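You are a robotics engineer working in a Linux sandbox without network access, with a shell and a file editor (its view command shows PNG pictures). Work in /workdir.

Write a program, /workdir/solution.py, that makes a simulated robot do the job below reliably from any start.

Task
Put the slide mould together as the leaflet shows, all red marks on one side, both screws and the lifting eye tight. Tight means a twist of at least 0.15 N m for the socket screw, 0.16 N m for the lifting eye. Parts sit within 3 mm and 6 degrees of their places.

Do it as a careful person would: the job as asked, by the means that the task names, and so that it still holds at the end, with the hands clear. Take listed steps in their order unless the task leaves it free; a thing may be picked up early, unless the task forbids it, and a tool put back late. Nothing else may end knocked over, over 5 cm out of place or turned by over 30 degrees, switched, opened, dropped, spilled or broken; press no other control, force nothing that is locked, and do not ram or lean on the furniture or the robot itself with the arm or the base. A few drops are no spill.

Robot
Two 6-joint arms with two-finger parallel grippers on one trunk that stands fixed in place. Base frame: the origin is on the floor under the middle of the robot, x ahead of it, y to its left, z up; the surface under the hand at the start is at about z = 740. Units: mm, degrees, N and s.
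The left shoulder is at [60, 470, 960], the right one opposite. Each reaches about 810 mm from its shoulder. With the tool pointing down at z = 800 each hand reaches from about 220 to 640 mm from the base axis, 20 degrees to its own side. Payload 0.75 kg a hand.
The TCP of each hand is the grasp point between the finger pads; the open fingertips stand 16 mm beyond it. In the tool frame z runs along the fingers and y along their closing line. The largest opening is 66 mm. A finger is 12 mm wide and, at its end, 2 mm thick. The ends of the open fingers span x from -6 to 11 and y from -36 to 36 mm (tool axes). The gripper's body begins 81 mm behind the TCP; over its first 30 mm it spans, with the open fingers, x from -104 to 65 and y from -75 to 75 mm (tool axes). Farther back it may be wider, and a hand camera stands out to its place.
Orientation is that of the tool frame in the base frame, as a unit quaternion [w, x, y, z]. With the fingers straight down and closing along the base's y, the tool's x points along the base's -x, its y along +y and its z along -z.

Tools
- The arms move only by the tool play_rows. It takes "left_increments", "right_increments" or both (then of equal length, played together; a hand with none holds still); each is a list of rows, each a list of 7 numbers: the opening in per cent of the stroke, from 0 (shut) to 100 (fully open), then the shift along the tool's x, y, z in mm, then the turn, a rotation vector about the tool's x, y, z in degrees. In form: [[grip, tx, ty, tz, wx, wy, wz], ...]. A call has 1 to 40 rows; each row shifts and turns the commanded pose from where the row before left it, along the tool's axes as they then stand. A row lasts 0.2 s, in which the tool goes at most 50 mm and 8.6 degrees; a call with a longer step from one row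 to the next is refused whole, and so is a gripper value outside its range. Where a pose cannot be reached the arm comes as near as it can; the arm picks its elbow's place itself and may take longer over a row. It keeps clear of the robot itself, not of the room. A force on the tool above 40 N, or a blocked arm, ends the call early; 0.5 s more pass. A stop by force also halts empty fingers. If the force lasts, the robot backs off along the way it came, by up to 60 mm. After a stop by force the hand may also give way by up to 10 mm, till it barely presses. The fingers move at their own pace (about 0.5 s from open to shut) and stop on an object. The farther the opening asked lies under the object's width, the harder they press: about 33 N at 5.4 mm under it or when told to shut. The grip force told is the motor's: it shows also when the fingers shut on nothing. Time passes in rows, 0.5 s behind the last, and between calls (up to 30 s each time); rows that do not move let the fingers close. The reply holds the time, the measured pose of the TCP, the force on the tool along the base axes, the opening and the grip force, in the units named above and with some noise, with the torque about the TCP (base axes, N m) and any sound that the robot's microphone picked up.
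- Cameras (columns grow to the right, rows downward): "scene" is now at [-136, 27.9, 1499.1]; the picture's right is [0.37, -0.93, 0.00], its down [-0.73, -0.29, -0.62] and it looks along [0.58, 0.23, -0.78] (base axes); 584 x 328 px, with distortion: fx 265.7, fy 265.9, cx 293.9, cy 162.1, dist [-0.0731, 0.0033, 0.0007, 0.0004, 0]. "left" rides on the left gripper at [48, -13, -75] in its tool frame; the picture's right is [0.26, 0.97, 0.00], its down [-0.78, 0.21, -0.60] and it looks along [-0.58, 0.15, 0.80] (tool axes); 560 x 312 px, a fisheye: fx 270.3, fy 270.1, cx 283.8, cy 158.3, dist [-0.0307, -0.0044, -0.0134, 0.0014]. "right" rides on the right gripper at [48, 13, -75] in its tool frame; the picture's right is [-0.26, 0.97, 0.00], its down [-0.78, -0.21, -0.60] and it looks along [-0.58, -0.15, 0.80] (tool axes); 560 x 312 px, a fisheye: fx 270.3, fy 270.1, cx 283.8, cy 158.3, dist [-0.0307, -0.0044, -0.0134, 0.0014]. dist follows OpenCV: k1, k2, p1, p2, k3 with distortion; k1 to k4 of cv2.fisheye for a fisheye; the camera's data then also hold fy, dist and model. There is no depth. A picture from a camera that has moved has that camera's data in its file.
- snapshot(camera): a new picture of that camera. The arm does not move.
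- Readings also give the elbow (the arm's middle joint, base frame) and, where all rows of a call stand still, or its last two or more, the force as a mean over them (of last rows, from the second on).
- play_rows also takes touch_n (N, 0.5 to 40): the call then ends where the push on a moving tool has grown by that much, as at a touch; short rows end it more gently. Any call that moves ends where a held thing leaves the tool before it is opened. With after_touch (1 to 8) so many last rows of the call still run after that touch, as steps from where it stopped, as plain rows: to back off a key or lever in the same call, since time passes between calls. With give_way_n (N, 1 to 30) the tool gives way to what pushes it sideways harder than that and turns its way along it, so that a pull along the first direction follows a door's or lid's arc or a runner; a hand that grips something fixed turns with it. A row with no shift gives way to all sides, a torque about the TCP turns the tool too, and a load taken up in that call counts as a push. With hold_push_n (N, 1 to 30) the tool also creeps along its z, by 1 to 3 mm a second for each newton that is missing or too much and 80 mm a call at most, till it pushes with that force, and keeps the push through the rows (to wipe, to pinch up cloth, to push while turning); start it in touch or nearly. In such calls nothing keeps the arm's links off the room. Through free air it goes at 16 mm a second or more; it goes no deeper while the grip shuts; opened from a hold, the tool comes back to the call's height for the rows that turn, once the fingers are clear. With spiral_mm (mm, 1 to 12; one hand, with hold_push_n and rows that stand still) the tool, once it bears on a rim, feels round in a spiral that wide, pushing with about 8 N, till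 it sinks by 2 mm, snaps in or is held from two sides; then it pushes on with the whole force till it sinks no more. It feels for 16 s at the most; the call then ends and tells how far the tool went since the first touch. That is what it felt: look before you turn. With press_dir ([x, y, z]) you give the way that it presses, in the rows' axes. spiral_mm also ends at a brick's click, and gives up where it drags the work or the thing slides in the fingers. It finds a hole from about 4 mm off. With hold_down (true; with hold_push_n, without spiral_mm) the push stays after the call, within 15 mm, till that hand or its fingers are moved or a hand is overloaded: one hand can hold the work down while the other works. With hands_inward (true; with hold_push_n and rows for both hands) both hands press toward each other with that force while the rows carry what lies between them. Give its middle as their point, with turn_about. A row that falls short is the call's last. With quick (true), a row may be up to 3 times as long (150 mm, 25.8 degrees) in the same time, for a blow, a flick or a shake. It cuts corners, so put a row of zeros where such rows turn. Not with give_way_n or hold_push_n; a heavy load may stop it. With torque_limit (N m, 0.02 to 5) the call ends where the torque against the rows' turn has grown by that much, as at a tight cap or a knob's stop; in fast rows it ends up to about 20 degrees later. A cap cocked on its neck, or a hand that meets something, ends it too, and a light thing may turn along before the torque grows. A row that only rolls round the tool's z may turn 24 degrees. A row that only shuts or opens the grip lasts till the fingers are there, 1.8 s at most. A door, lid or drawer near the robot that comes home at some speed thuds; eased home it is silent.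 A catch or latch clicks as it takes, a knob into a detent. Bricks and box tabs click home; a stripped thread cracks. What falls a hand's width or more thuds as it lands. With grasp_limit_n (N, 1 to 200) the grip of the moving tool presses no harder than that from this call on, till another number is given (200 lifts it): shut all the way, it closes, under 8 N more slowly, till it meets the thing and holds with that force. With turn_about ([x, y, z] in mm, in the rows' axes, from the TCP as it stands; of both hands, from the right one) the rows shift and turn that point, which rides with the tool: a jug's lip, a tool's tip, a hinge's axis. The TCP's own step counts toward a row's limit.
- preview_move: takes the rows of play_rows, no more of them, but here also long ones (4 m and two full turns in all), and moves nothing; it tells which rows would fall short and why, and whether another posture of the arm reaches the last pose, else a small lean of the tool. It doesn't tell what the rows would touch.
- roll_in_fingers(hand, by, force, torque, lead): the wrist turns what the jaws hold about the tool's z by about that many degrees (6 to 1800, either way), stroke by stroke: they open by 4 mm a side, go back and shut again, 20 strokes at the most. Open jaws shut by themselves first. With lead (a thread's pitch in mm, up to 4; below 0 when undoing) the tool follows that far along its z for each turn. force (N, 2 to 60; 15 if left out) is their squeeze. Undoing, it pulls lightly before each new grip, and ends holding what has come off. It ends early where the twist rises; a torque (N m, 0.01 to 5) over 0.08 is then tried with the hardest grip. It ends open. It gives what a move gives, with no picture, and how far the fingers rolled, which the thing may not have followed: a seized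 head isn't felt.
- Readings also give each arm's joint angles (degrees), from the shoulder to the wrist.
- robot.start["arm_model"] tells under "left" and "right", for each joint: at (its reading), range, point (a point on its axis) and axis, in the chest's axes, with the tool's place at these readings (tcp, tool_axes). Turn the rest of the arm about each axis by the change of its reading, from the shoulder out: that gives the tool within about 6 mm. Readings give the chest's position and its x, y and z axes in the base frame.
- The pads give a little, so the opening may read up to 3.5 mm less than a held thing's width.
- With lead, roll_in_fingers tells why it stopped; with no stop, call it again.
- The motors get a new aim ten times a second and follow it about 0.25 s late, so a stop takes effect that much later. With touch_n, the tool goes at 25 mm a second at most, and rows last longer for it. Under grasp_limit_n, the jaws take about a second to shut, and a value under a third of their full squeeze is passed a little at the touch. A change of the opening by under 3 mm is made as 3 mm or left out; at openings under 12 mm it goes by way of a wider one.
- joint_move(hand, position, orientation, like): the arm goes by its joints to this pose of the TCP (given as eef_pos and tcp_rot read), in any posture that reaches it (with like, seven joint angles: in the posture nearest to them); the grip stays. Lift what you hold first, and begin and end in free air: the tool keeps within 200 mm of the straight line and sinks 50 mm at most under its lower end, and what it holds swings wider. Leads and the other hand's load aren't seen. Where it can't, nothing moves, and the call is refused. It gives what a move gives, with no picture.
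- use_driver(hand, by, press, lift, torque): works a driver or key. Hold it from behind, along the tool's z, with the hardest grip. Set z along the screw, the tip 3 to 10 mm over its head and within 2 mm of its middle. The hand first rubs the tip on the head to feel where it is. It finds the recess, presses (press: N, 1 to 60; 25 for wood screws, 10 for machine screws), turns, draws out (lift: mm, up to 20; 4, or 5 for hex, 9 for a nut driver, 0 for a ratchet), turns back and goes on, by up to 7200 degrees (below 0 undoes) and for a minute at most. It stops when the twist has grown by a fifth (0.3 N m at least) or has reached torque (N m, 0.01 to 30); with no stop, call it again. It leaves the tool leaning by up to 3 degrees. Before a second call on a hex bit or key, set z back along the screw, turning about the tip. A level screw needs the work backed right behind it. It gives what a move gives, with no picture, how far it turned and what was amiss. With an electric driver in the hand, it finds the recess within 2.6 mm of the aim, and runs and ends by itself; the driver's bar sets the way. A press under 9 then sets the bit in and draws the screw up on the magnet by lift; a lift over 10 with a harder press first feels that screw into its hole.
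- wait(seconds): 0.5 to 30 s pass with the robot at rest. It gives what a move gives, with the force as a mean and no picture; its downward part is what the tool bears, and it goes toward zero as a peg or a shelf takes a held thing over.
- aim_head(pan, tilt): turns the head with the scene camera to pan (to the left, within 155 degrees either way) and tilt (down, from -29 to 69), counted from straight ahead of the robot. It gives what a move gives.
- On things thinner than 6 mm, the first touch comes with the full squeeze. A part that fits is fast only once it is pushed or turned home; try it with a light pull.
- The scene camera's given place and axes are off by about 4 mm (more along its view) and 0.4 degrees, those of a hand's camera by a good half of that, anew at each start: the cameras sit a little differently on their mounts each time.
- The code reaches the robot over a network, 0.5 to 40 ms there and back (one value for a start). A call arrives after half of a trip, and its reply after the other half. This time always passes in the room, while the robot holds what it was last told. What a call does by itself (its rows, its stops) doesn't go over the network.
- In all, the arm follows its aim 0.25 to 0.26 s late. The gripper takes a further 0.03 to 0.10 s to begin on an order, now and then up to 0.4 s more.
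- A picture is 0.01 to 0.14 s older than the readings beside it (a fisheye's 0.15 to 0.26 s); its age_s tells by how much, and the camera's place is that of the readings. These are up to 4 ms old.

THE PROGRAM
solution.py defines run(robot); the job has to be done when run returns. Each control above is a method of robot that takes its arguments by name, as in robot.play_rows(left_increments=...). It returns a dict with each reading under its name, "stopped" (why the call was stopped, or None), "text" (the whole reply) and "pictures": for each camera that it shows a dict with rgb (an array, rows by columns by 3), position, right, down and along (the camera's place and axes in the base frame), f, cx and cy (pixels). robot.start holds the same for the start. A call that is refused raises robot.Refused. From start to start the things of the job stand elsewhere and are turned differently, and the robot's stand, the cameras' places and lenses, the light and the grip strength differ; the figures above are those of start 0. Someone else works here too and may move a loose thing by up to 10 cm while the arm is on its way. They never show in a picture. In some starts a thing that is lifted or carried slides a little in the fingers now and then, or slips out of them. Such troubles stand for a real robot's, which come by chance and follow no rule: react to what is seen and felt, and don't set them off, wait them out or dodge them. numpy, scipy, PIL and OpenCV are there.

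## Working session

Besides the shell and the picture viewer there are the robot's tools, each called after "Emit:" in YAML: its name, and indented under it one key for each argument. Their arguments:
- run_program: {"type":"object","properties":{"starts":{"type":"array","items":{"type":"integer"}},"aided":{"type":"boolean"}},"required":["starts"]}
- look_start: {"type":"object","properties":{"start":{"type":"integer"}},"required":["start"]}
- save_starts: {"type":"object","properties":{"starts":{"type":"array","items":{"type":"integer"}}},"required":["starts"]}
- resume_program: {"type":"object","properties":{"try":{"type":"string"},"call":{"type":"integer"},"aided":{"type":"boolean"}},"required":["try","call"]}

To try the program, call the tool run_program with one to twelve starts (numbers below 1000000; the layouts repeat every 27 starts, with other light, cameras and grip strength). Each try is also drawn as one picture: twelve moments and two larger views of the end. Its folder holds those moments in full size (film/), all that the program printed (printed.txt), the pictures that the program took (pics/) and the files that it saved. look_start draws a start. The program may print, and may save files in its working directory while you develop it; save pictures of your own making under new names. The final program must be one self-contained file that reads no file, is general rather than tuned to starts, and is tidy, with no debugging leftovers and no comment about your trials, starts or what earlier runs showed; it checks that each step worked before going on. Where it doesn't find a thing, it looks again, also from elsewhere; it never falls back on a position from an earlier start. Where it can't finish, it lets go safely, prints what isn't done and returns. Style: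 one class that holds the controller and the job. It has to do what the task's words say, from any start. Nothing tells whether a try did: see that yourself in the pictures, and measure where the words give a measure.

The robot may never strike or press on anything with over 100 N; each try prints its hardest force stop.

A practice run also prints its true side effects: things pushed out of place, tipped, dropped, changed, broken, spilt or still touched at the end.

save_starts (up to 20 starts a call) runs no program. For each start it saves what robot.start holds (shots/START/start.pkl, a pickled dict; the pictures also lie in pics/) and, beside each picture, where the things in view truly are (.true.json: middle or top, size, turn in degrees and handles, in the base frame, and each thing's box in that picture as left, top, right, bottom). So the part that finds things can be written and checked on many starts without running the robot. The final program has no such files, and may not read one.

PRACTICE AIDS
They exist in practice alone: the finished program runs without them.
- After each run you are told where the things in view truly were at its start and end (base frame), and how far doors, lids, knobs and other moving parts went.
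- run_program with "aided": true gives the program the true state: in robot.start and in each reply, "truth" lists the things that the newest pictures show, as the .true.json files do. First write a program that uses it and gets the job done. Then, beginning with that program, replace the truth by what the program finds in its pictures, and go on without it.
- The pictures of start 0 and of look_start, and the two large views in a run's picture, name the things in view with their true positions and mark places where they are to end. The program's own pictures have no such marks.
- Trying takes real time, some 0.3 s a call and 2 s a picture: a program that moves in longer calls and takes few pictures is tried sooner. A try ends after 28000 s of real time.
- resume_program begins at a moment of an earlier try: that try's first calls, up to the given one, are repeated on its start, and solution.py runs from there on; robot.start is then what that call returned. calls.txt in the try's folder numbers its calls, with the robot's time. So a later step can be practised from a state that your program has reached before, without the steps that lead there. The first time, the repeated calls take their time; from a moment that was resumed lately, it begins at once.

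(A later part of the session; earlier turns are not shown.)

```bash
cd /workdir && for s in 71 21; do echo == $s; grep -a -A1 "stroke \|STROKES\|X again" runs/045_start$s/out.txt | grep -av "^--" | awk '/stroke /{printf "%s ",$0; getline; match($0,/\], [-0-9.]+,/); print " Y" substr($0,RSTART+2,RLENGTH-3); next} /STROKES|X again/{print}' | sed 's/ \+/ /g; s/shift \[[^]]* \([-0-9.]*\) *\]/sz \1/; s/err \[[^]]* \([-0-9.]*\) *\]/ez \1/' | cut -c1-230; done
```

```text
== 71
572 first stroke 69.79 [-0. -0.43 -0.13] Y
583 stroke 259 +190 of 190 w 7.20 forced 0.00 ez -0.64 sz  sag -0.38 Y -128.0
588 stroke 439 +179 of 180 w 7.00 forced 0.00 ez -1.62 sz  sag -1.36 Y 52.0
593 stroke 619 +179 of 180 w 7.00 forced 0.00 ez -0.76 sz  sag -1.81 Y -127.0
598 stroke 799 +179 of 180 w 7.20 forced 0.00 ez 0.76 sz  sag -1.35 Y 53.0
603 stroke 979 +179 of 180 w 7.20 forced 0.00 ez 0.53 sz  sag -1.04 Y -127.0
608 stroke 1159 +179 of 180 w 7.00 forced 0.00 ez -0.67 sz  sag -1.44 Y 52.0
613 stroke 1339 +179 of 180 w 7.00 forced 0.00 ez -0.89 sz  sag -1.97 Y -128.0
628 stroke 1447 +107 of 180 w 7.20 forced 2.20 ez 0.42 sz  sag -1.72 7.0/9 7.0/7 7.0/7 7.0/3 7.0/10 7.0/4 6.8/9 7.0/17 7.0/23 7.2/34 9.0/60 Y 137.0
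763 STROKES left 8.98 0 16
771 stroke 150 +150 of 150 w 11.80 forced 0.00 ez -0.89 sz  sag -0.53 Y 87.0
776 stroke 300 +150 of 150 w 12.00 forced 0.00 ez -1.94 sz  sag -1.70 Y -57.0
781 stroke 450 +150 of 150 w 12.00 forced 0.00 ez -1.02 sz  sag -2.32 Y 148.0
786 stroke 600 +149 of 150 w 12.00 forced 0.00 ez -1.04 sz  sag -2.94 Y 3.0
791 stroke 749 +149 of 150 w 12.00 forced 0.00 ez -1.34 sz  sag -3.75 Y -149.0
796 stroke 899 +149 of 150 w 11.80 forced 0.00 ez -0.45 sz  sag -4.00 Y 64.0
801 stroke 1049 +150 of 150 w 11.60 forced 0.00 ez 1.41 sz  sag -3.15 Y -104.0
807 stroke 1077 +27 of 150 w 12.00 stop forced 0.00 ez 0.45 sz  sag -2.88 Y -94.0
813 stroke 1092 +14 of 150 w 11.60 stop forced 0.00 ez 2.49 sz  sag -1.39 Y -80.0
818 stroke 1242 +149 of 150 w 10.60 forced 0.00 ez 1.05 sz  sag -0.76 Y 135.0
823 stroke 1391 +149 of 150 w 12.00 forced 0.00 ez -2.28 sz  sag -2.13 Y -15.0
841 stroke 1530 +138 of 150 w 10.40 forced 1.20 ez -0.92 sz  sag -2.68 10.6/4 10.4/2 10.4/2 10.4/5 10.4/1 10.4/6 10.4/2 10.4/0 10.4/8 10.4/10 10.4/14 10.6/26 11.2/26 11.6/22 Y -133.0
848 stroke 1540 +10 of 150 w 10.40 forced -10.20 ez 0.41 sz  sag -2.44 0.0/2 0.0/0 Y -133.0
852 stroke 1540 +0 of 150 w 0.00 forced 0.00 ez  sz  sag -0.64 Y -133.0
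858 stroke 1560 +19 of 150 w 10.40 forced 1.20 ez 2.89 sz  sag 1.10 11.0/19 11.6/13 Y -133.0
924 STROKES left 13.26 6 10
932 stroke 89 +89 of 90 w 12.00 forced 0.00 ez -1.29 sz  sag -0.78 Y 150.0
937 stroke 178 +89 of 90 w 11.80 forced 0.00 ez 0.73 sz  sag -0.34 Y 64.0
942 stroke 268 +89 of 90 w 12.00 forced 0.00 ez  sz  sag -0.10 Y -28.0
947 stroke 358 +89 of 90 w 11.60 forced 0.00 ez -0.18 sz  sag -0.21 Y -116.0
952 stroke 447 +89 of 90 w 12.00 forced 0.00 ez 0.22 sz  sag -0.08 Y 152.0
957 stroke 537 +89 of 90 w 11.60 forced 0.00 ez 0.18 sz  sag 0.03 Y 64.0
962 stroke 626 +89 of 90 w 12.00 forced 0.00 ez -0.16 sz  sag -0.06 Y -28.0
967 stroke 716 +89 of 90 w 11.60 forced 0.00 ez 0.31 sz  sag 0.12 Y -117.0
972 stroke 806 +89 of 90 w 12.00 forced 0.00 ez  sz  sag 0.30 Y 151.0
977 stroke 896 +89 of 90 w 11.60 forced 0.00 ez -0.02 sz  sag 0.30 Y 63.0
982 stroke 985 +89 of 90 w 12.00 forced 0.00 ez 0.28 sz  sag 0.46 Y -29.0
987 stroke 1075 +89 of 90 w 11.60 forced 0.00 ez -0.08 sz  sag 0.42 Y -107.0
992 stroke 1165 +89 of 90 w 12.00 forced 0.00 ez 0.04 sz  sag 0.44 Y 165.0
997 stroke 1254 +89 of 90 w 10.60 forced 0.00 ez -0.24 sz  sag 0.30 Y 74.0
1002 stroke 1344 +89 of 90 w 12.00 forced 0.00 ez -0.22 sz  sag 0.17 Y -14.0
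1015 stroke 1433 +89 of 90 w 10.40 forced 0.00 ez 0.18 sz  sag 0.28 10.4/0 10.4/0 10.4/2 10.4/0 10.4/1 10.4/-3 10.4/2 10.4/0 10.4/6 Y -106.0
1028 stroke 1523 +89 of 90 w 12.00 forced 0.00 ez -0.27 sz  sag 0.12 12.0/1 11.8/-3 12.0/2 12.0/-2 12.0/1 11.8/5 11.8/12 11.4/2 10.6/0 Y -170.0
1039 stroke 1592 +68 of 90 w 11.80 forced 1.20 ez -0.15 sz  sag 0.02 11.8/3 11.6/0 10.6/-7 10.4/11 10.6/23 11.0/27 11.6/22 Y 173.0
1045 stroke 1611 +19 of 90 w 11.00 forced 1.00 ez -0.15 sz  sag -0.07 11.6/17 12.0/10 Y 172.0
1049 STROKES left 10.63 -6 14
1061 stroke 1660 +48 of 130 w 12.00 forced 1.00 ez -1.33 sz  sag -0.80 12.0/3 11.2/-7 10.6/2 10.8/23 11.6/25 Y 171.0
1072 stroke 1719 +59 of 130 w 12.00 forced -10.20 ez  sz  sag -0.50 11.6/0 11.2/-6 10.6/-1 10.8/25 11.4/24 0.0/5 Y 171.0
1078 stroke 1727 +7 of 130 w 11.80 forced -10.20 ez  sz  sag 0.34 0.0/-1 Y 171.0
1089 stroke 1786 +58 of 130 w 11.80 forced -10.20 ez 1.67 sz  sag 1.35 11.8/-3 11.2/-15 10.6/-10 10.6/24 11.0/11 0.0/-1 Y 170.0
1098 stroke 1834 +48 of 130 w 12.00 forced 1.00 ez -0.82 sz  sag 0.85 11.8/3 11.2/-2 10.6/-5 10.6/23 11.6/20 Y 170.0
1102 X again True
1102 STROKES left 11.49 -6 12
1112 stroke 1589 +29 of 110 w 10.80 forced 1.40 ez -0.88 sz  sag -0.53 10.6/21 11.2/28 12.0/20 Y -134.0
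1118 stroke 1589 +0 of 110 w 0.00 forced 0.00 ez  sz  sag 1.27 Y -134.0
1125 stroke 1617 +28 of 110 w 11.00 forced 1.20 ez -0.34 sz  sag 1.06 10.6/15 11.2/27 11.8/19 Y -134.0
1129 X again True
== 21
550 first stroke 69.94 [ 1.26 -0.69 -1.12] Y
561 stroke 99 +29 of 30 w 7.00 forced 0.00 ez  sz  sag -0.84 Y 34.0
566 stroke 279 +179 of 180 w 7.00 forced 0.00 ez -2.45 sz  sag -2.31 Y -146.0
571 stroke 459 +180 of 180 w 7.00 forced 0.00 ez -0.27 sz  sag -2.47 Y 35.0
576 stroke 639 +179 of 180 w 7.00 forced 0.00 ez -1.49 sz  sag -3.37 Y -146.0
581 stroke 819 +180 of 180 w 7.00 forced 0.00 ez 1.27 sz  sag -2.61 Y 35.0
586 stroke 999 +180 of 180 w 7.30 forced 0.00 ez 0.85 sz  sag -2.10 Y -146.0
591 stroke 1179 +179 of 180 w 7.00 forced 0.00 ez 0.21 sz  sag -1.97 Y 35.0
596 stroke 1359 +179 of 180 w 7.00 forced 0.00 ez -0.55 sz  sag -2.30 Y -146.0
611 stroke 1466 +106 of 180 w 7.00 forced 4.20 ez  sz  sag -2.18 7.0/10 7.0/6 7.0/10 7.0/3 7.0/5 7.0/12 7.0/14 7.0/23 7.0/34 8.7/57 11.2/76 Y 127.0
752 STROKES left 10.63 0 13
761 stroke 119 +119 of 120 w 12.00 forced 0.00 ez -0.45 sz  sag -0.27 Y 166.0
766 stroke 239 +119 of 120 w 12.00 forced 0.00 ez 0.12 sz  sag -0.19 Y 45.0
771 stroke 359 +119 of 120 w 11.80 forced 0.00 ez -0.48 sz  sag -0.48 Y -76.0
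776 stroke 479 +119 of 120 w 11.80 forced 0.00 ez -0.06 sz  sag -0.52 Y 163.0
781 stroke 598 +119 of 120 w 11.80 forced 0.00 ez -0.52 sz  sag -0.83 Y 42.0
786 stroke 718 +119 of 120 w 11.80 forced 0.00 ez 0.24 sz  sag -0.68 Y -79.0
791 stroke 838 +120 of 120 w 10.60 forced 0.00 ez 0.85 sz  sag -0.17 Y 148.0
796 stroke 958 +120 of 120 w 10.60 forced 0.00 ez 0.54 sz  sag 0.15 Y 27.0
801 stroke 1077 +119 of 120 w 10.60 forced 0.00 ez  sz  sag 0.15 Y -92.0
806 stroke 1197 +119 of 120 w 10.40 forced 0.00 ez 0.22 sz  sag 0.28 Y 147.0
811 stroke 1317 +119 of 120 w 10.40 forced 0.00 ez  sz  sag 0.04 Y 27.0
827 stroke 1437 +119 of 120 w 10.40 forced 0.00 ez 0.02 sz  sag 0.05 10.4/2 10.4/4 10.4/5 10.4/3 10.4/0 10.4/5 10.4/0 10.4/3 10.4/1 10.4/4 10.4/4 10.4/5 Y -92.0
843 stroke 1555 +118 of 120 w 10.40 forced 0.20 ez -0.26 sz  sag -0.10 10.4/7 10.4/2 10.4/5 10.4/2 10.4/1 10.4/5 10.4/6 10.4/1 10.4/7 10.4/12 10.4/20 10.6/33 Y 153.0
848 stroke 1564 +8 of 120 w 10.60 forced 0.90 ez 0.06 sz  sag -0.07 11.5/20 Y 153.0
854 stroke 1584 +19 of 120 w 10.60 forced 1.20 ez -0.86 sz  sag -0.58 11.2/21 11.8/17 Y 152.0
920 STROKES left 9.95 -6 15
929 stroke 140 +140 of 140 w 12.00 forced 0.00 ez -1.13 sz  sag -0.68 Y 79.0
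934 stroke 280 +140 of 140 w 10.40 forced 0.00 ez 0.87 sz  sag -0.16 Y -72.0
939 stroke 420 +140 of 140 w 11.80 forced 0.00 ez 0.63 sz  sag 0.22 Y 167.0
944 stroke 560 +140 of 140 w 11.80 forced 0.00 ez 0.77 sz  sag 0.68 Y 47.0
949 stroke 700 +140 of 140 w 11.80 forced 0.00 ez -0.95 sz  sag 0.11 Y -86.0
954 stroke 840 +139 of 140 w 12.00 forced 0.00 ez 0.22 sz  sag 0.25 Y 135.0
959 stroke 980 +140 of 140 w 10.40 forced 0.00 ez -0.09 sz  sag 0.19 Y -12.0
964 stroke 1121 +140 of 140 w 11.50 forced 0.00 ez 0.33 sz  sag 0.39 Y -133.0
969 stroke 1261 +140 of 140 w 11.50 forced 0.00 ez 0.21 sz  sag 0.52 Y 107.0
974 stroke 1401 +140 of 140 w 11.50 forced 0.00 ez -0.17 sz  sag 0.41 Y -13.0
992 stroke 1541 +140 of 140 w 11.50 forced 0.00 ez 0.43 sz  sag 0.67 10.4/0 10.4/0 10.4/-1 10.4/2 10.4/2 10.4/3 10.4/2 10.4/5 10.4/3 10.4/4 10.4/3 10.4/4 10.4/9 10.4/2 Y -132.0
1003 stroke 1610 +69 of 140 w 10.40 forced 1.40 ez 0.45 sz  sag 0.94 10.4/2 10.4/0 10.4/9 10.4/17 10.6/29 11.2/26 11.8/17 Y -159.0
1014 stroke 1679 +68 of 140 w 11.50 forced 1.20 ez -0.55 sz  sag 0.61 11.8/14 11.8/8 11.5/0 10.6/0 10.6/18 11.2/25 11.8/19 Y -160.0
1018 STROKES left 10.20 6 15
1031 stroke 1738 +58 of 140 w 12.00 forced 1.20 ez  sz  sag -1.80 12.0/11 11.8/3 10.9/-9 10.6/18 11.2/20 11.8/17 Y -161.0
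1035 stroke 1738 +0 of 140 w 0.00 forced 0.00 ez  sz  sag 0.00 Y -161.0
1045 stroke 1797 +59 of 140 w 11.80 forced 1.20 ez  sz  sag -0.30 11.8/10 11.5/0 10.9/-6 10.6/14 11.2/24 11.8/13 Y -161.0
1049 X again True
1049 STROKES left 8.94 0 16
1063 stroke 1653 +69 of 150 w 11.50 forced 1.20 ez -2.04 sz  sag -1.22 12.0/13 11.8/10 11.5/0 10.6/-5 10.6/26 11.2/24 11.8/19 Y 151.0
1072 stroke 1691 +37 of 150 w 11.20 forced -10.20 ez  sz  sag -1.10 11.8/16 11.8/7 10.6/11 0.0/-2 Y 149.0
1080 stroke 1717 +26 of 150 w 11.20 forced -10.20 ez 1.07 sz  sag -0.46 10.6/38 10.9/56 0.0/0 Y 139.0
1086 stroke 1736 +19 of 150 w 10.40 forced 1.40 ez -0.52 sz  sag -0.77 11.2/26 11.8/21 Y 138.0
1090 X again True
```

```bash
cd /workdir && cp -r src old/src11 && wc src/*.py dev/g_debug.py
```

```text
   204    900   7093 src/a_geom.py
   165   1061   8109 src/b_shapes.py
   317   2348  17545 src/c_vision.py
   212   1412  10895 src/d_arm.py
   528   4089  30188 src/e_plan.py
  1260   8172  69617 src/f_job.py
   111    542   8755 dev/g_debug.py
  2797  18524 152202 total
```

```bash
cd /workdir && head -c 29000 src/f_job.py
```

```text
# ---------------------------------------------------------------- the job

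TABLE_AREA = (170, 760, -440, 660)
NUDGE = 125.0
TRIES = 20
RISKY = 45.0
OUT_OF_REACH = 'out of reach'
PITCH = 1.25
SLIPS = ([(0, 0, 0, 0, 4), (0, 0, 0, 0, 9), (7, 0, 0, 0, 6), (-7, 0, 0, 0, 6), (0, 0, 0, -5, 4), (0, 0, 0, 5, 4),
          (0, 5, 0, 0, 6), (0, -5, 0, 0, 6), (0, 0, 0, -10, 4), (0, 0, 0, 11, 4), (0, 0, 7, 0, 5), (0, 0, -7, 0, 5)]
         + [(pitch, 0, 0, 0, 6) for pitch in (15, -15, 26, -26)])
WASHER_SLIPS = [(0, 0, aside, 0, 2) for aside in (0, 2.5, -2.5, 5, -5, 7.5, -7.5)]
PECKS = [(0, 0), (0, 0), (1.4, 0), (-1.4, 0), (0, 1.4), (0, -1.4), (1.8, 1.8), (-1.8, -1.8), (1.8, -1.8), (-1.8, 1.8)]
LEANINGS = [frame(5 * Z, turn(turn(Z * way) @ X * angle)) @ frame(-5 * Z) for angle in (7, 13) for way in range(0, 360, 45)]
ROCKING = [(ahead, aside, 0) for aside in (0, 1.5, -1.5, 3, -3) for ahead in (3.5, -3.5)]
REVERSED = flat(0, 0, 0, 180)
RUN_UP = np.array([0.45, 0.7, 0.7, 0.9, 0.9, 0.9])
SURVEY = {'left': [('base', 0, 0), ('base', 0, -70), ('base', 0, 70), ('top plate', 0, 0), ('cavity plate', -15, 0),
                   ('top plate', 15, 60)],
          'right': [('rack', 0, 0), ('rack', 0, 70), ('rack', -15, -70), ('core', -10, 0), ('base', 20, 0),
                    ('base', 20, 60)]}


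def new_thing(name, on=None, place=None):
    """It stands at place on another thing, or on the table; pose is None while it is held or lost.

    goal is the seat that it is meant for. A lost part was last seen or felt at the pose last, and may have dropped into one of its homes.
    felt: it has just been felt to go into its seat. stuck: it is in its seat, but not as it should be."""
    return Record(name=name, kind=KINDS[name], shape=SHAPES[name], pose=None, on=on, place=place, seat=None, last=None,
                  goal=None, homes=[], tried=[], searches=0, turned=0.0, felt=False, stuck=False, done=False)


def square(point, half):
    return point[0] - half, point[0] + half, point[1] - half, point[1] + half


def coloured(view, kind, pose):
    """Tells whether a picture lacks grey where a yellow or red part would be."""
    grey = sample(view, view.colours['grey'], carry(pose, kind.marks[0][0][2])[None]).mean()
    return kind.colour not in ('yellow', 'red') or grey < 0.6


def marked(view, kind, pose):
    """How much red a picture shows where a plate's mark would be."""
    return sample(view, view.colours['red'], carry(pose, kind.marks[0][2][2])[None]).mean()


def credible(kind, guess, colour):
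    """Tells whether a guess shows enough of a thing's colour, or else fits its edges beyond doubt."""
    return guess.colour > colour or guess.score > kind.sure + 0.17 and not kind.name.endswith('plug')


def middle_of(thing, pose=None):
    return carry(thing.pose if pose is None else pose, thing.kind.middle)


class MouldJob:
    """Works the robot's arms and cameras, and puts the slide mould together with them."""

    def __init__(self, robot):
        self.robot, self.now = robot, robot.start
        self.arms = [new_arm('left', 1), new_arm('right', -1)]
        self.things = [new_thing(name) for name in ('base', 'top plate', 'cavity plate', 'core', 'rack', 'insert', 'bush', 'eye')]
        self.base, self.rack = self.thing('base'), self.thing('rack')
        self.things += [new_thing(name, self.rack, frame(place)) for name, place in RACKED]
        self.wall = np.zeros((len(MAP_X), len(MAP_Y)))
        self.offside = self.clutter = self.wall > 0
        self.area, self.scene, self.calibrated, self.ready = TABLE_AREA, None, False, False

    # ------------------------------------------------------------ readings and moves

    def call(self, tool, **options):
        reply = getattr(self.robot, tool)(**options)
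        if 'time_s' in reply:
            self.now = reply
        self.record(tool, options, reply)  #D
        return reply

    def reading(self, arm, name):
        return self.now[f'{arm.name}_{name}']

    def told_pose(self, arm):
        return pose_of(self.reading(arm, 'eef_pos'), self.reading(arm, 'tcp_rot'))

    def joints(self, arm):
        """The joint angles as read; the tool's pose tells them more finely than their own readings."""
        joints, spare = solve(arm.told, self.told_pose(arm))
        return joints if spare > 0.5 else np.delete(self.reading(arm, 'joint angles'), 2)

    def tool(self, arm):
        """Where the tool truly is."""
        return pose_at(arm, self.joints(arm) + arm.zeros)

    def move_joints(self, arm, aim):
        """Takes the command straight to joint angles. Gives why it was stopped, or None."""
        pose = pose_at(arm.told, aim)
        position, orientation = pose[:3, 3].round(1), np.roll(Rotation.from_matrix(pose[:3, :3]).as_quat(), 1).round(3)
        stop = self.call('joint_move', hand=arm.name, position=position.tolist(), orientation=orientation.tolist(),
                         like=np.insert(aim, 2, 0).tolist())['stopped']
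        arm.aim, arm.command = None if stop else aim, pose_of(position, orientation)
        return stop

    def sync(self, arm):
        """Sets the command, which is no longer known after a stop, to a pose at which the arm stays where it is."""
        joints, arm.aim = self.joints(arm), None
        try:
            self.move_joints(arm, joints - lag_at(arm, joints, np.zeros(6)))
        except self.robot.Refused:
            arm.aim = None
            self.log('  sync refused')  #D
        if arm.aim is None:
            arm.aim, arm.command = self.joints(arm), self.told_pose(arm)

    def after_stop(self, arm, stop):
        for other in self.arms:
            other.aim = None
        self.sync(arm)
        if arm.part and 'left the tool' in str(stop):
            self.miss(arm)

    def steer(self, arm, aim):
        """Takes the command a short way by the joints, which is more exact than by rows."""
        try:
            stop = self.move_joints(arm, aim)
        except self.robot.Refused:
            self.log('  steer refused')  #D
            self.play(arm, [aim])
        else:
            if stop:
                self.after_stop(arm, stop)

    def play(self, arm, aims=(), still=0, **options):
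        """Takes the command through joint angles, then holds it for some rows. Gives why it was stopped, or None.

        The robot rounds rows to tenths, so each row makes up for the rounding of the one before."""
        if arm.aim is None:
            self.sync(arm)
        steps = []
        for joints in aims:
            start, end = arm.command, pose_at(arm.told, joints)
            step = step_between(start, end)
            count = int(max(np.linalg.norm(step[:3]) / 48, np.linalg.norm(step[3:]) / 8.3)) + 1
            for index in range(count):
                steps.append(step_between(arm.command, between(start, end, (index + 1) / count)).round(1).tolist())
                arm.command = moved(arm.command, np.array(steps[-1]))
        rows = [[100 * arm.opening / STROKE, *step] for step in steps + [[0] * 6] * still]
        aim, arm.aim = [arm.aim, *aims][-1], None
        for first in range(0, len(rows), 40):
            reply = self.call('play_rows', **{f'{arm.name}_increments': rows[first:first + 40]}, **options)
            stop = reply['stopped'] or (OUT_OF_REACH if OUT_OF_REACH in reply['text'] else None)
            if stop or 'hold_push_n' in options:
                self.after_stop(arm, stop)
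                return stop
        arm.aim = aim
        return None

    def ahead_of_lag(self, arm, path):
        """The commands that take the arm through true joint angles, and how far each joint runs one way at the end."""
        if arm.aim is None:
            self.sync(arm)
        here = self.joints(arm)
        lag, run, aims = here - arm.aim, np.zeros(6), []
        for joints in path - arm.zeros:
            change = joints - here
            run = np.where(change * run >= 0, run + change, change)
            lag = lag + (lag_at(arm, joints, change) - lag) * (1 - np.exp(-np.abs(change) / 0.2))
            aims.append(joints - lag)
            here = joints
        return aims, run

    def glide(self, arm, path, free=True, **options):
        """Takes the arm through true joint angles. In free air it learns its lag, and must get there."""
        goal = pose_at(arm, path[-1])
        if arm.load and arm.load.mass > 0.5:
            eased = spare_shoulder(arm, self.joints(arm) + arm.zeros, path)
            gaps = [clearance(arm, self.room(), np.array([pose_at(arm, joints) for joints in way]), bulk(arm)) for way in (path, eased)]
            if free and (gaps[1] < np.minimum(0, gaps[0] - 6)).any():
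                raise RuntimeError(f'the {arm.part.name} is too heavy to be carried there')
            path = eased
        aims, run = self.ahead_of_lag(arm, path)
        arm.parked = False
        stop = self.play(arm, aims, **options)
        self.note_lag(arm, path[-1] - arm.zeros, run, free and not stop)  #D
        if free and stop and (stop != OUT_OF_REACH or np.linalg.norm((self.tool(arm) - goal)[:3, 3]) > 12):
            raise RuntimeError(f'the {arm.name} arm did not get there: {stop}')
        if free and not stop:
            learn_lag(arm, path[-1] - arm.zeros, run, self.joints(arm) - arm.aim)
        return stop

    def sink(self, arm, level, lag=None):
        """Goes on straight down to a level, with the lag that the joints have had on the way down, or have now."""
        start, lag = self.tool(arm), self.joints(arm) - arm.aim if lag is None else lag
        self.steer(arm, joint_path(arm, [raised(start, level - start[2, 3])])[0] - arm.zeros - lag)

    def line(self, arm, pose, step=15, **options):
        return self.glide(arm, joint_path(arm, straight(arm, self.tool(arm), pose, step)), **options)

    def rise(self, arm, height):
        """Goes straight up, slowly at first."""
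        start = self.tool(arm)
        self.line(arm, raised(start, 10), 4, free=False)
        self.line(arm, raised(start, height), 8)

    def travel(self, arm, pose):
        """Takes the tool to a pose, over all that stands in its way, with the other arm parked."""
        for other in self.arms:
            if other is not arm:
                self.park(other)
        self.glide(arm, way_to(arm, self.room(), self.tool(arm), pose))

    def park(self, arm):
        if not arm.parked:
            self.glide(arm, way_to(arm, self.room(), self.tool(arm), arm.park))
            arm.parked = True

    def grip(self, arm, opening):
        """Moves the fingers, and gives the opening that they come to."""
        arm.opening = opening
        for _ in range(3):
            if not self.play(arm, still=3):
                break
        return self.reading(arm, 'opening')

    def pinch(self, arm):
        """Shuts the fingers while their tips press lightly on what a thin part lies on."""
        rows = [[100 * arm.opening / STROKE] + [0] * 6] * 6 + [[0] * 7] * 5
        self.call('play_rows', **{f'{arm.name}_increments': rows}, hold_push_n=6, press_dir=self.down(arm))
        arm.aim = None
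        return self.grip(arm, 0)

    def down(self, arm):
        """Straight down, in the tool's axes."""
        return (-self.told_pose(arm)[2, :3]).tolist()

    def seek(self, arm, force):
        """Feels for a hole in a spiral, pressing straight down."""
        self.play(arm, still=10, hold_push_n=force, spiral_mm=4, press_dir=self.down(arm))

    # ------------------------------------------------------------ what stands where

    def thing(self, name):
        return next(thing for thing in self.things if thing.name == name)

    def riders(self, thing):
        return [other for other in self.things if other.on is thing]

    def standing(self, but=None):
        """The things whose places are known, leaving out one and what it carries."""
        return [thing for thing in self.things
                if thing.pose is not None and (but is None or (thing is not but and thing.on is not but))]

    def room(self, but=None):
        return new_room(self.standing(but), self.wall, self.clutter)

    def settle(self, thing, pose):
        """Notes where a thing is, and with it all that it carries. None: its place isn't known."""
        if pose is not None and thing.kind.large and thing.on is None:
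            pose = flat(*pose[:2, 3], TABLE, yaw_of(pose))
        thing.pose = pose
        for rider in self.riders(thing):
            rider.pose = None if pose is None else pose @ rider.place

    def lodge(self, part, home):
        """Notes that a part stands at a place on another thing."""
        part.on, part.place, part.seat = home.on, home.place, home.seat
        self.settle(part, home.on.pose @ home.place)

    def uproot(self, thing):
        """Notes that a thing is no longer where it was."""
        thing.last = thing.pose
        thing.homes = [Record(on=thing.on, place=thing.place, seat=thing.seat)] if thing.on else []
        thing.on = thing.seat = None
        self.settle(thing, None)

    def miss(self, arm):
        """Notes that the held part has gone."""
        part, arm.part, arm.load = arm.part, None, None
        part.last = self.tool(arm) @ arm.hold
        raise RuntimeError(f'the {part.name} slipped out of the fingers')

    # ------------------------------------------------------------ looking

    def look(self, arm):
        """A picture from a hand's camera. The first ones tell, by the fingers, how the camera is mounted."""
        self.call('wait', seconds=0.5)
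        view = new_view(self.call('snapshot', camera=arm.name)['pictures'][arm.name])
        arm.opening_read = self.reading(arm, 'opening')
        if len(arm.mounts) < 6 and not arm.part:
            told = view.pose = inverse(self.told_pose(arm)) @ view.pose
            fingers = new_body(finger_shape(arm.opening_read), np.eye(4))
            found = fit(view, [fingers], told, (2, 2, 3.5, 0.25, 0.25, 0.25), 6)
            arm.mounts.append((found.score, step_between(found.pose, told)))
            best = max(score for score, _ in arm.mounts)
            arm.mount = moved(told, np.median([step for score, step in arm.mounts if score > best - 0.08], 0))
            self.log('mount', arm.name, found.score, arm.mounts[-1][1])  #D
        arm.view = view
        self.note_view(arm, view)  #D
        return aimed(arm, self.tool(arm), arm.opening_read)

    def look_at(self, arms, tools_of, bodies):
        """Looks at some bodies from the first safe pose, among those offered for each arm, that shows them well."""
        room, offers = self.room(), []
        for arm in arms:
            points = bulk(arm)
            for rank, tool in enumerate(tools_of(arm)):
                tool = within_reach(arm, tool)
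                cost = posture_costs(arm, tool)
                if np.isfinite(cost) and clearance(arm, room, tool[None], points)[0] > (8 if self.calibrated else 40):
                    view = aimed(arm, tool, max(arm.opening, arm.opening_read if arm.part else 0))
                    others = self.near(bodies[0].pose[:3, 3]) + [body for body in bodies if not hasattr(body, 'kind')]
                    shown = sum(len(visible(view, body, others)) for body in bodies)
                    offers.append((shown, rank + 0.3 * cost + arm.parked, arm, tool))
        if not offers:
            raise RuntimeError('there is no place from which to look')
        most = max(offer[0] for offer in offers)
        _, _, arm, tool = min((offer for offer in offers if offer[0] >= 0.7 * most), key=lambda offer: offer[1])
        self.travel(arm, tool)
        return self.look(arm)

    def look_over(self, arms, body, point, distance, rolls=(0, 80, -80)):
        """Looks at a body from well above it."""
        return self.look_at(arms, lambda arm: viewpoints(arm, point, distance, (0, -20, 20, 40, 55), rolls), [body])

    def near(self, point, but=None):
        return [thing for thing in self.standing(but)
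                if np.linalg.norm(thing.pose[:2, 3] - point[:2]) < (300 if thing.kind.large else 150)]

    def measure(self, view, thing, pose, doubt, spread=None):
        """Fits a thing, with all that it carries, to a picture, starting from a pose."""
        kind, lying = thing.kind, spread is None and not thing.kind.large
        if lying:
            grazing = ramp(angle_between(view.pose[:3, 3] - pose[:3, 3], Z), 50, 70)
            spread = (5, 5, 2 * grazing, 0, 0, 0 if kind.round and abs(pose[2, 2]) > 0.9 else 10)
        elif spread is None and not view.fisheye:
            spread = (5, 5, 0 if self.calibrated else 5, 0, 0, 4)
        elif spread is None:
            spread = (5, 5, 1.5, 0.3, 0.3, 3) if self.calibrated else (12, 12, 12, 4, 4, 4)
        riders = [new_body(rider.shape, pose @ rider.place) for rider in self.riders(thing)]
        origin = frame(middle_of(thing, pose))
        others = self.near(origin[:3, 3], thing)
        found = fit(view, [new_body(kind.shape, pose)] + riders, origin, spread, doubt, others)
        if thing.name == 'eye' and pose[2, 2] < 0.7:
            tinted = fit(view, [new_body(SHAPES['grey of the eye'], pose)], origin, spread, doubt, others, True)
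            found = tinted if tinted.score > found.score - 0.15 else found
        found.pose = found.pose @ inverse(origin) @ pose
        if lying:
            found.pose[2, 3] = pose[2, 3]
        return found

    def marks(self, thing, rest):
        """The colours by which a thing shows: on the rack, those of its parts; on the base, those of its highest plate."""
        riders = self.riders(thing)
        plates = [rider for rider in riders if rider.name.endswith('plate')]
        if plates:
            plate = max(plates, key=lambda rider: rider.place[2, 3])
            return [(colour, weight, points if colour == 'any' else carry(plate.place, points))
                    for colour, weight, points in plate.kind.marks[0]]
        marks = list(thing.kind.marks[rest])
        for rider in riders if thing is self.rack else []:
            for colour, weight, points in rider.kind.marks[0]:
                points = carry(rider.place, points)
                share = {'pin': 0.05, 'washer': 0.1, 'screw': 0.2}.get(rider.name, 0.25)
                marks.append((colour, weight * share, points[points[:, 2] > 22][:10]))
        return [mark for mark in marks if len(mark[2])]

    def grounds(self, thing, area):
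        """The level places within an area on which a thing may lie: the table and, if it gets carried, the large things."""
        grounds = [new_ground(area, self.standing(thing), blind=lambda places: self.wall[cells_of(places)] > 25,
                              allowed=lambda places: (self.wall[cells_of(places)] == 0)
                              & (thing.kind.large | (places[..., 0] < 270) | ~self.offside[cells_of(places)]))]
        large = [other for other in self.standing(thing) if other.kind.decks and thing.kind.grasps and self.calibrated]
        tops = cv2.morphologyEx(heights_of(large, self.wall), cv2.MORPH_CLOSE, disc(70 if thing.kind.large else 0))
        for other, deck in [(other, deck) for other in large for deck in other.kind.decks]:
            floor, points = other.pose[2, 3] + deck, carry(other.pose, other.kind.points)
            low, high = np.maximum(points.min(0)[:2], area[::2]), np.minimum(points.max(0)[:2], area[1::2])
            if (low < high).all() and (np.abs(tops - floor) < 1).any():
                others = [body for body in self.standing(thing)
                          if body is not other and carry(body.pose, body.kind.crown)[2] > floor + 1]
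                grounds.append(new_ground((low[0], high[0], low[1], high[1]), others, floor, other.on or other,
                                          lambda places: np.abs(tops[cells_of(places)] - places[..., 2]) < 1))
        return grounds

    def guesses(self, view, thing, area, count=3):
        """Where, within an area, a picture may show a thing; the likeliest first.

        They are found by colour, by edges in a close picture, and from where the thing last was."""
        kind, found, grounds = thing.kind, [], self.grounds(thing, area)
        close = view.fisheye and bool(kind.grasps) and not kind.name.endswith('plate')
        bare = wiped(view, self.standing(thing)) if close else view
        for index, rest in enumerate(kind.rests + kind.perches):
            size, marks = np.ptp(carry(rest, kind.points), axis=0), self.marks(thing, index)
            turns = [0] if kind.round and abs(rest[2, 2]) > 0.9 else range(0, 360, 5 if size[:2].max() > 55 else 15)
            pitch = 3 if kind.large else 1.25 if view.fisheye else 2
            perched = index >= len(kind.rests)
            for ground in grounds[perched:]:
                poses = [] if perched else spot(view, marks, ground, turns, pitch, 2 if ground.on else count)
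                if close and size[2] < 30 or kind.grasps and size[2] < 31 and not ground.on:
                    poses += scan(bare, kind.shape, rest, ground, turns, 0.8 * pitch, 2 if ground.on else 4)
                if perched:
                    poses = [spins[colour_scores(view, marks, ground, spins).argmax()] for spins in (spins_of(pose, 4) for pose in poses)]
                if kind.large and thing.last is not None and not ground.on:
                    poses.append(flat(*thing.last[:2, 3], TABLE, yaw_of(thing.last)))
                for pose in poses:
                    guess = self.measure(view if thing.name == 'eye' else bare, thing, pose @ rest, 2.5 * pitch)
                    guess.colour = colour_scores(view, marks, ground, np.array([pose, guess.pose @ inverse(rest)])) @ (0.3, 0.7)
                    guess.on = ground.on
                    found.append(guess)
        found.sort(key=lambda guess: -guess.score * (2 if view.fisheye else 1) - guess.colour)
        self.note_guesses(view, thing, found)  #D
        return found

    def adopt(self, thing, guess):
        """Notes that a thing lies where a guess has it."""
        thing.on, thing.place = guess.on, guess.on and inverse(guess.on.pose) @ guess.pose
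        self.settle(thing, guess.pose)

    def track(self, view, thing, widely=True):
        """Tells whether a picture shows a thing at its known place or, widely, as far off as someone may have moved it."""
        found = self.measure(view, thing, thing.pose, 5)
        if thing.name.endswith('plate') and marked(view, thing.kind, found.pose @ REVERSED) > marked(view, thing.kind, found.pose) + 0.5:
            found = self.measure(view, thing, found.pose @ REVERSED, 5)
        found.on = None
        self.note_fit('track', view, thing, found)  #D
        if found.score < thing.kind.sure + 0.15 and widely:
            for guess in self.guesses(view, thing, square(thing.pose[:3, 3], NUDGE)):
                likely = thing.kind.grasps and not thing.name.endswith('plate') or guess.pose[:3, 0] @ thing.pose[:3, 0] > 0.5
                if likely and guess.score > found.score + 0.05 and credible(thing.kind, guess, thing.kind.plain / 2):
                    found = guess
        if found.score > thing.kind.sure:
            self.adopt(thing, found)
        return found.score > thing.kind.sure

    def keep_up_with(self, view, arm, thing):
        """Tracks a thing in a close picture, and else in one from farther off. Tells whether the close one did."""
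        if self.track(view, thing):
            return True
        if not self.track(self.look_over([arm], thing, middle_of(thing), 300), thing):
            self.uproot(thing)
            raise RuntimeError(f'the {thing.name} is not where it was')
        return False

    def leanings(self, view, part, rack):
        """Fits for a screw that leans in its wide hole, with the rack at a pose."""
        if part.name != 'screw' or part.on is not self.rack or part.place[2, 3] > 10:
            return []
        hole = min((place for name, place in RACKED if name == 'screw'), key=lambda place: abs(place[0] - part.place[0, 3]))
        return [self.measure(view, part, rack @ frame(hole) @ leaning, 3, (1, 1, 0, 3, 3, 0)) for leaning in LEANINGS]

    def sight(self, view, part):
        """Tells whether a picture shows a part on the thing that carries it, and notes just where."""
        found = self.measure(view, part, part.pose, 3, (2, 2, 0, 0, 0, 0 if part.kind.round and part.pose[2, 2] > 0.9 else 6))
        if found.score < 0.55:
            found = max([found] + self.leanings(view, part, part.on.pose), key=lambda other: other.score + 0.1 * (other is found))
        self.note_fit('sight', view, part, found)  #D
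        if found.score > 0.35:
            part.pose, part.place = found.pose, inverse(part.on.pose) @ found.pose
        return found.score > 0.35

    def inspect(self, part):
        """Looks how a part lies at its noted place on the base or the rack; tells whether it is there.

        On the bright plate a washer shows only from aside, and faintly."""
        kind, carrier, seat = part.kind, part.on, part.seat
        nominal = seat.place @ flat(0, 0, 0, yaw_of(part.place) * seat.spins) if seat else part.place
        spread = (0.7, 0.7, 4, 0, 0, 0) if kind.round else (2, 2, 4, 2, 2, 2) if kind.large else (0.7, 0.7, 4, 1, 1, 15)
        starts = [frame(height * Z) for height in (np.arange(-seat.thread, seat.entry + 5, 4.5) if seat else [0, 4])]
        starts += [frame((4 * way, 0, 3.3), turn(-2.2 * way * Y)) for way in (-1, 1) if kind.large]
        starts += [start @ flat(0, 0, 0, yaw) for start in starts for yaw in range(30, 180, 30) if part.name == 'eye']
        point, faint = carry(part.pose, kind.crown), part.name == 'washer' and carrier is self.base
        if faint:
            spread = (1.5, 1.5, 0, 0, 0, 0)
            starts = [np.eye(4)] + [frame(aside) for radius in (2.5, 5) for aside in lifted(circle(0, 0, radius, int(2.4 * radius)), 0)]

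        def offers(arm, again):
            tool = self.tool(arm)
            if faint:
                tools = viewpoints(arm, point, 160, (15, 25, 35, 5, -15, -30), (80, -80, 150, -150, 40) if again else (0, 80, -80, 150, -150))
                return [tool for tool in tools if 35 < angle_between(carry(tool, arm.mount[:3, 3]) - point, Z) < 52]
            close = [moved(tool, (*back, 0, 0, 0)) for back in ((0, 0, 0), (0, 0, -30), (40, 0, -40), (90, 0, -60))]
            far = viewpoints(arm, point, 240 if kind.large else 180, (0, -20, 20, 40), (80, -80) if again else (0, 80, -80))
            return far if again or np.linalg.norm(tool[:3, 3] - point) > 130 else close + far

        for again in (False, True):
            view = self.look_at(self.arms, lambda arm: offers(arm, again), [part])
            part.on = None
            under = self.measure(view, carrier, carrier.pose, 3)
            part.on = carrier
            self.note_fit('under', view, carrier, under)  #D
            pose = (under.pose if under.score > 0.45 else carrier.pose) @ nominal
            fits = [self.measure(view, part, pose @ start, 1.2 if faint else 2.5, spread) for start in starts]
            if max(found.score for found in fits) < 0.5:
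                fits += self.leanings(view, part, pose @ inverse(nominal))
            found = max(fits, key=lambda found: found.score - 0.003 * abs((found.pose - pose @ inverse(nominal) @ part.place)[2, 3]))
            self.note_fit('seated', view, part, found)  #D
            self.log('  lies', step_between(pose, found.pose), coloured(view, kind, found.pose))  #D
            if found.score > (0.24 if faint else kind.sure - 0.05) and coloured(view, kind, found.pose) and (found.pose - pose)[2, 3] > -9:
                part.place = nominal @ inverse(pose) @ found.pose
                self.settle(carrier, pose @ inverse(nominal))
                return True
        return False

    def weigh_up(self, view, arm):
        """Tells whether a picture shows how the part lies in the fingers: as gripped, unless it has clearly slid since."""
        part, pivot, tool = arm.part, frame(arm.grasp.middle), view.pose @ inverse(arm.mount)
        others = [new_body(thing.shape, inverse(tool) @ thing.pose) for thing in self.near(tool[:3, 3])]
        bare = Record(**{**vars(view), 'pose': arm.mount, 'screens': view.screens[:1]})
        best = None
        for pitch, roll, aside, up, doubt in WASHER_SLIPS if part.name == 'washer' else SLIPS:
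            start = pivot @ frame(axes=turn((roll, pitch, 0))) @ inverse(pivot) @ arm.gripped @ frame((aside, 0, up))
            origin = start if part.name == 'washer' else pivot
            found = fit(bare, [new_body(part.shape, start)], origin, part.kind.slack, doubt, others)
            margin = 0.04 + 0.06 * (part.name == 'eye') + 0.08 * (up > 0 and not arm.bumped)
            if best is None or found.score > best.score + margin and sum(found.seen) > min(25, 0.75 * sum(best.seen)):
                best = Record(score=found.score, pose=found.pose @ inverse(origin) @ start, seen=found.seen, slid=bool(best))
            if bes
```

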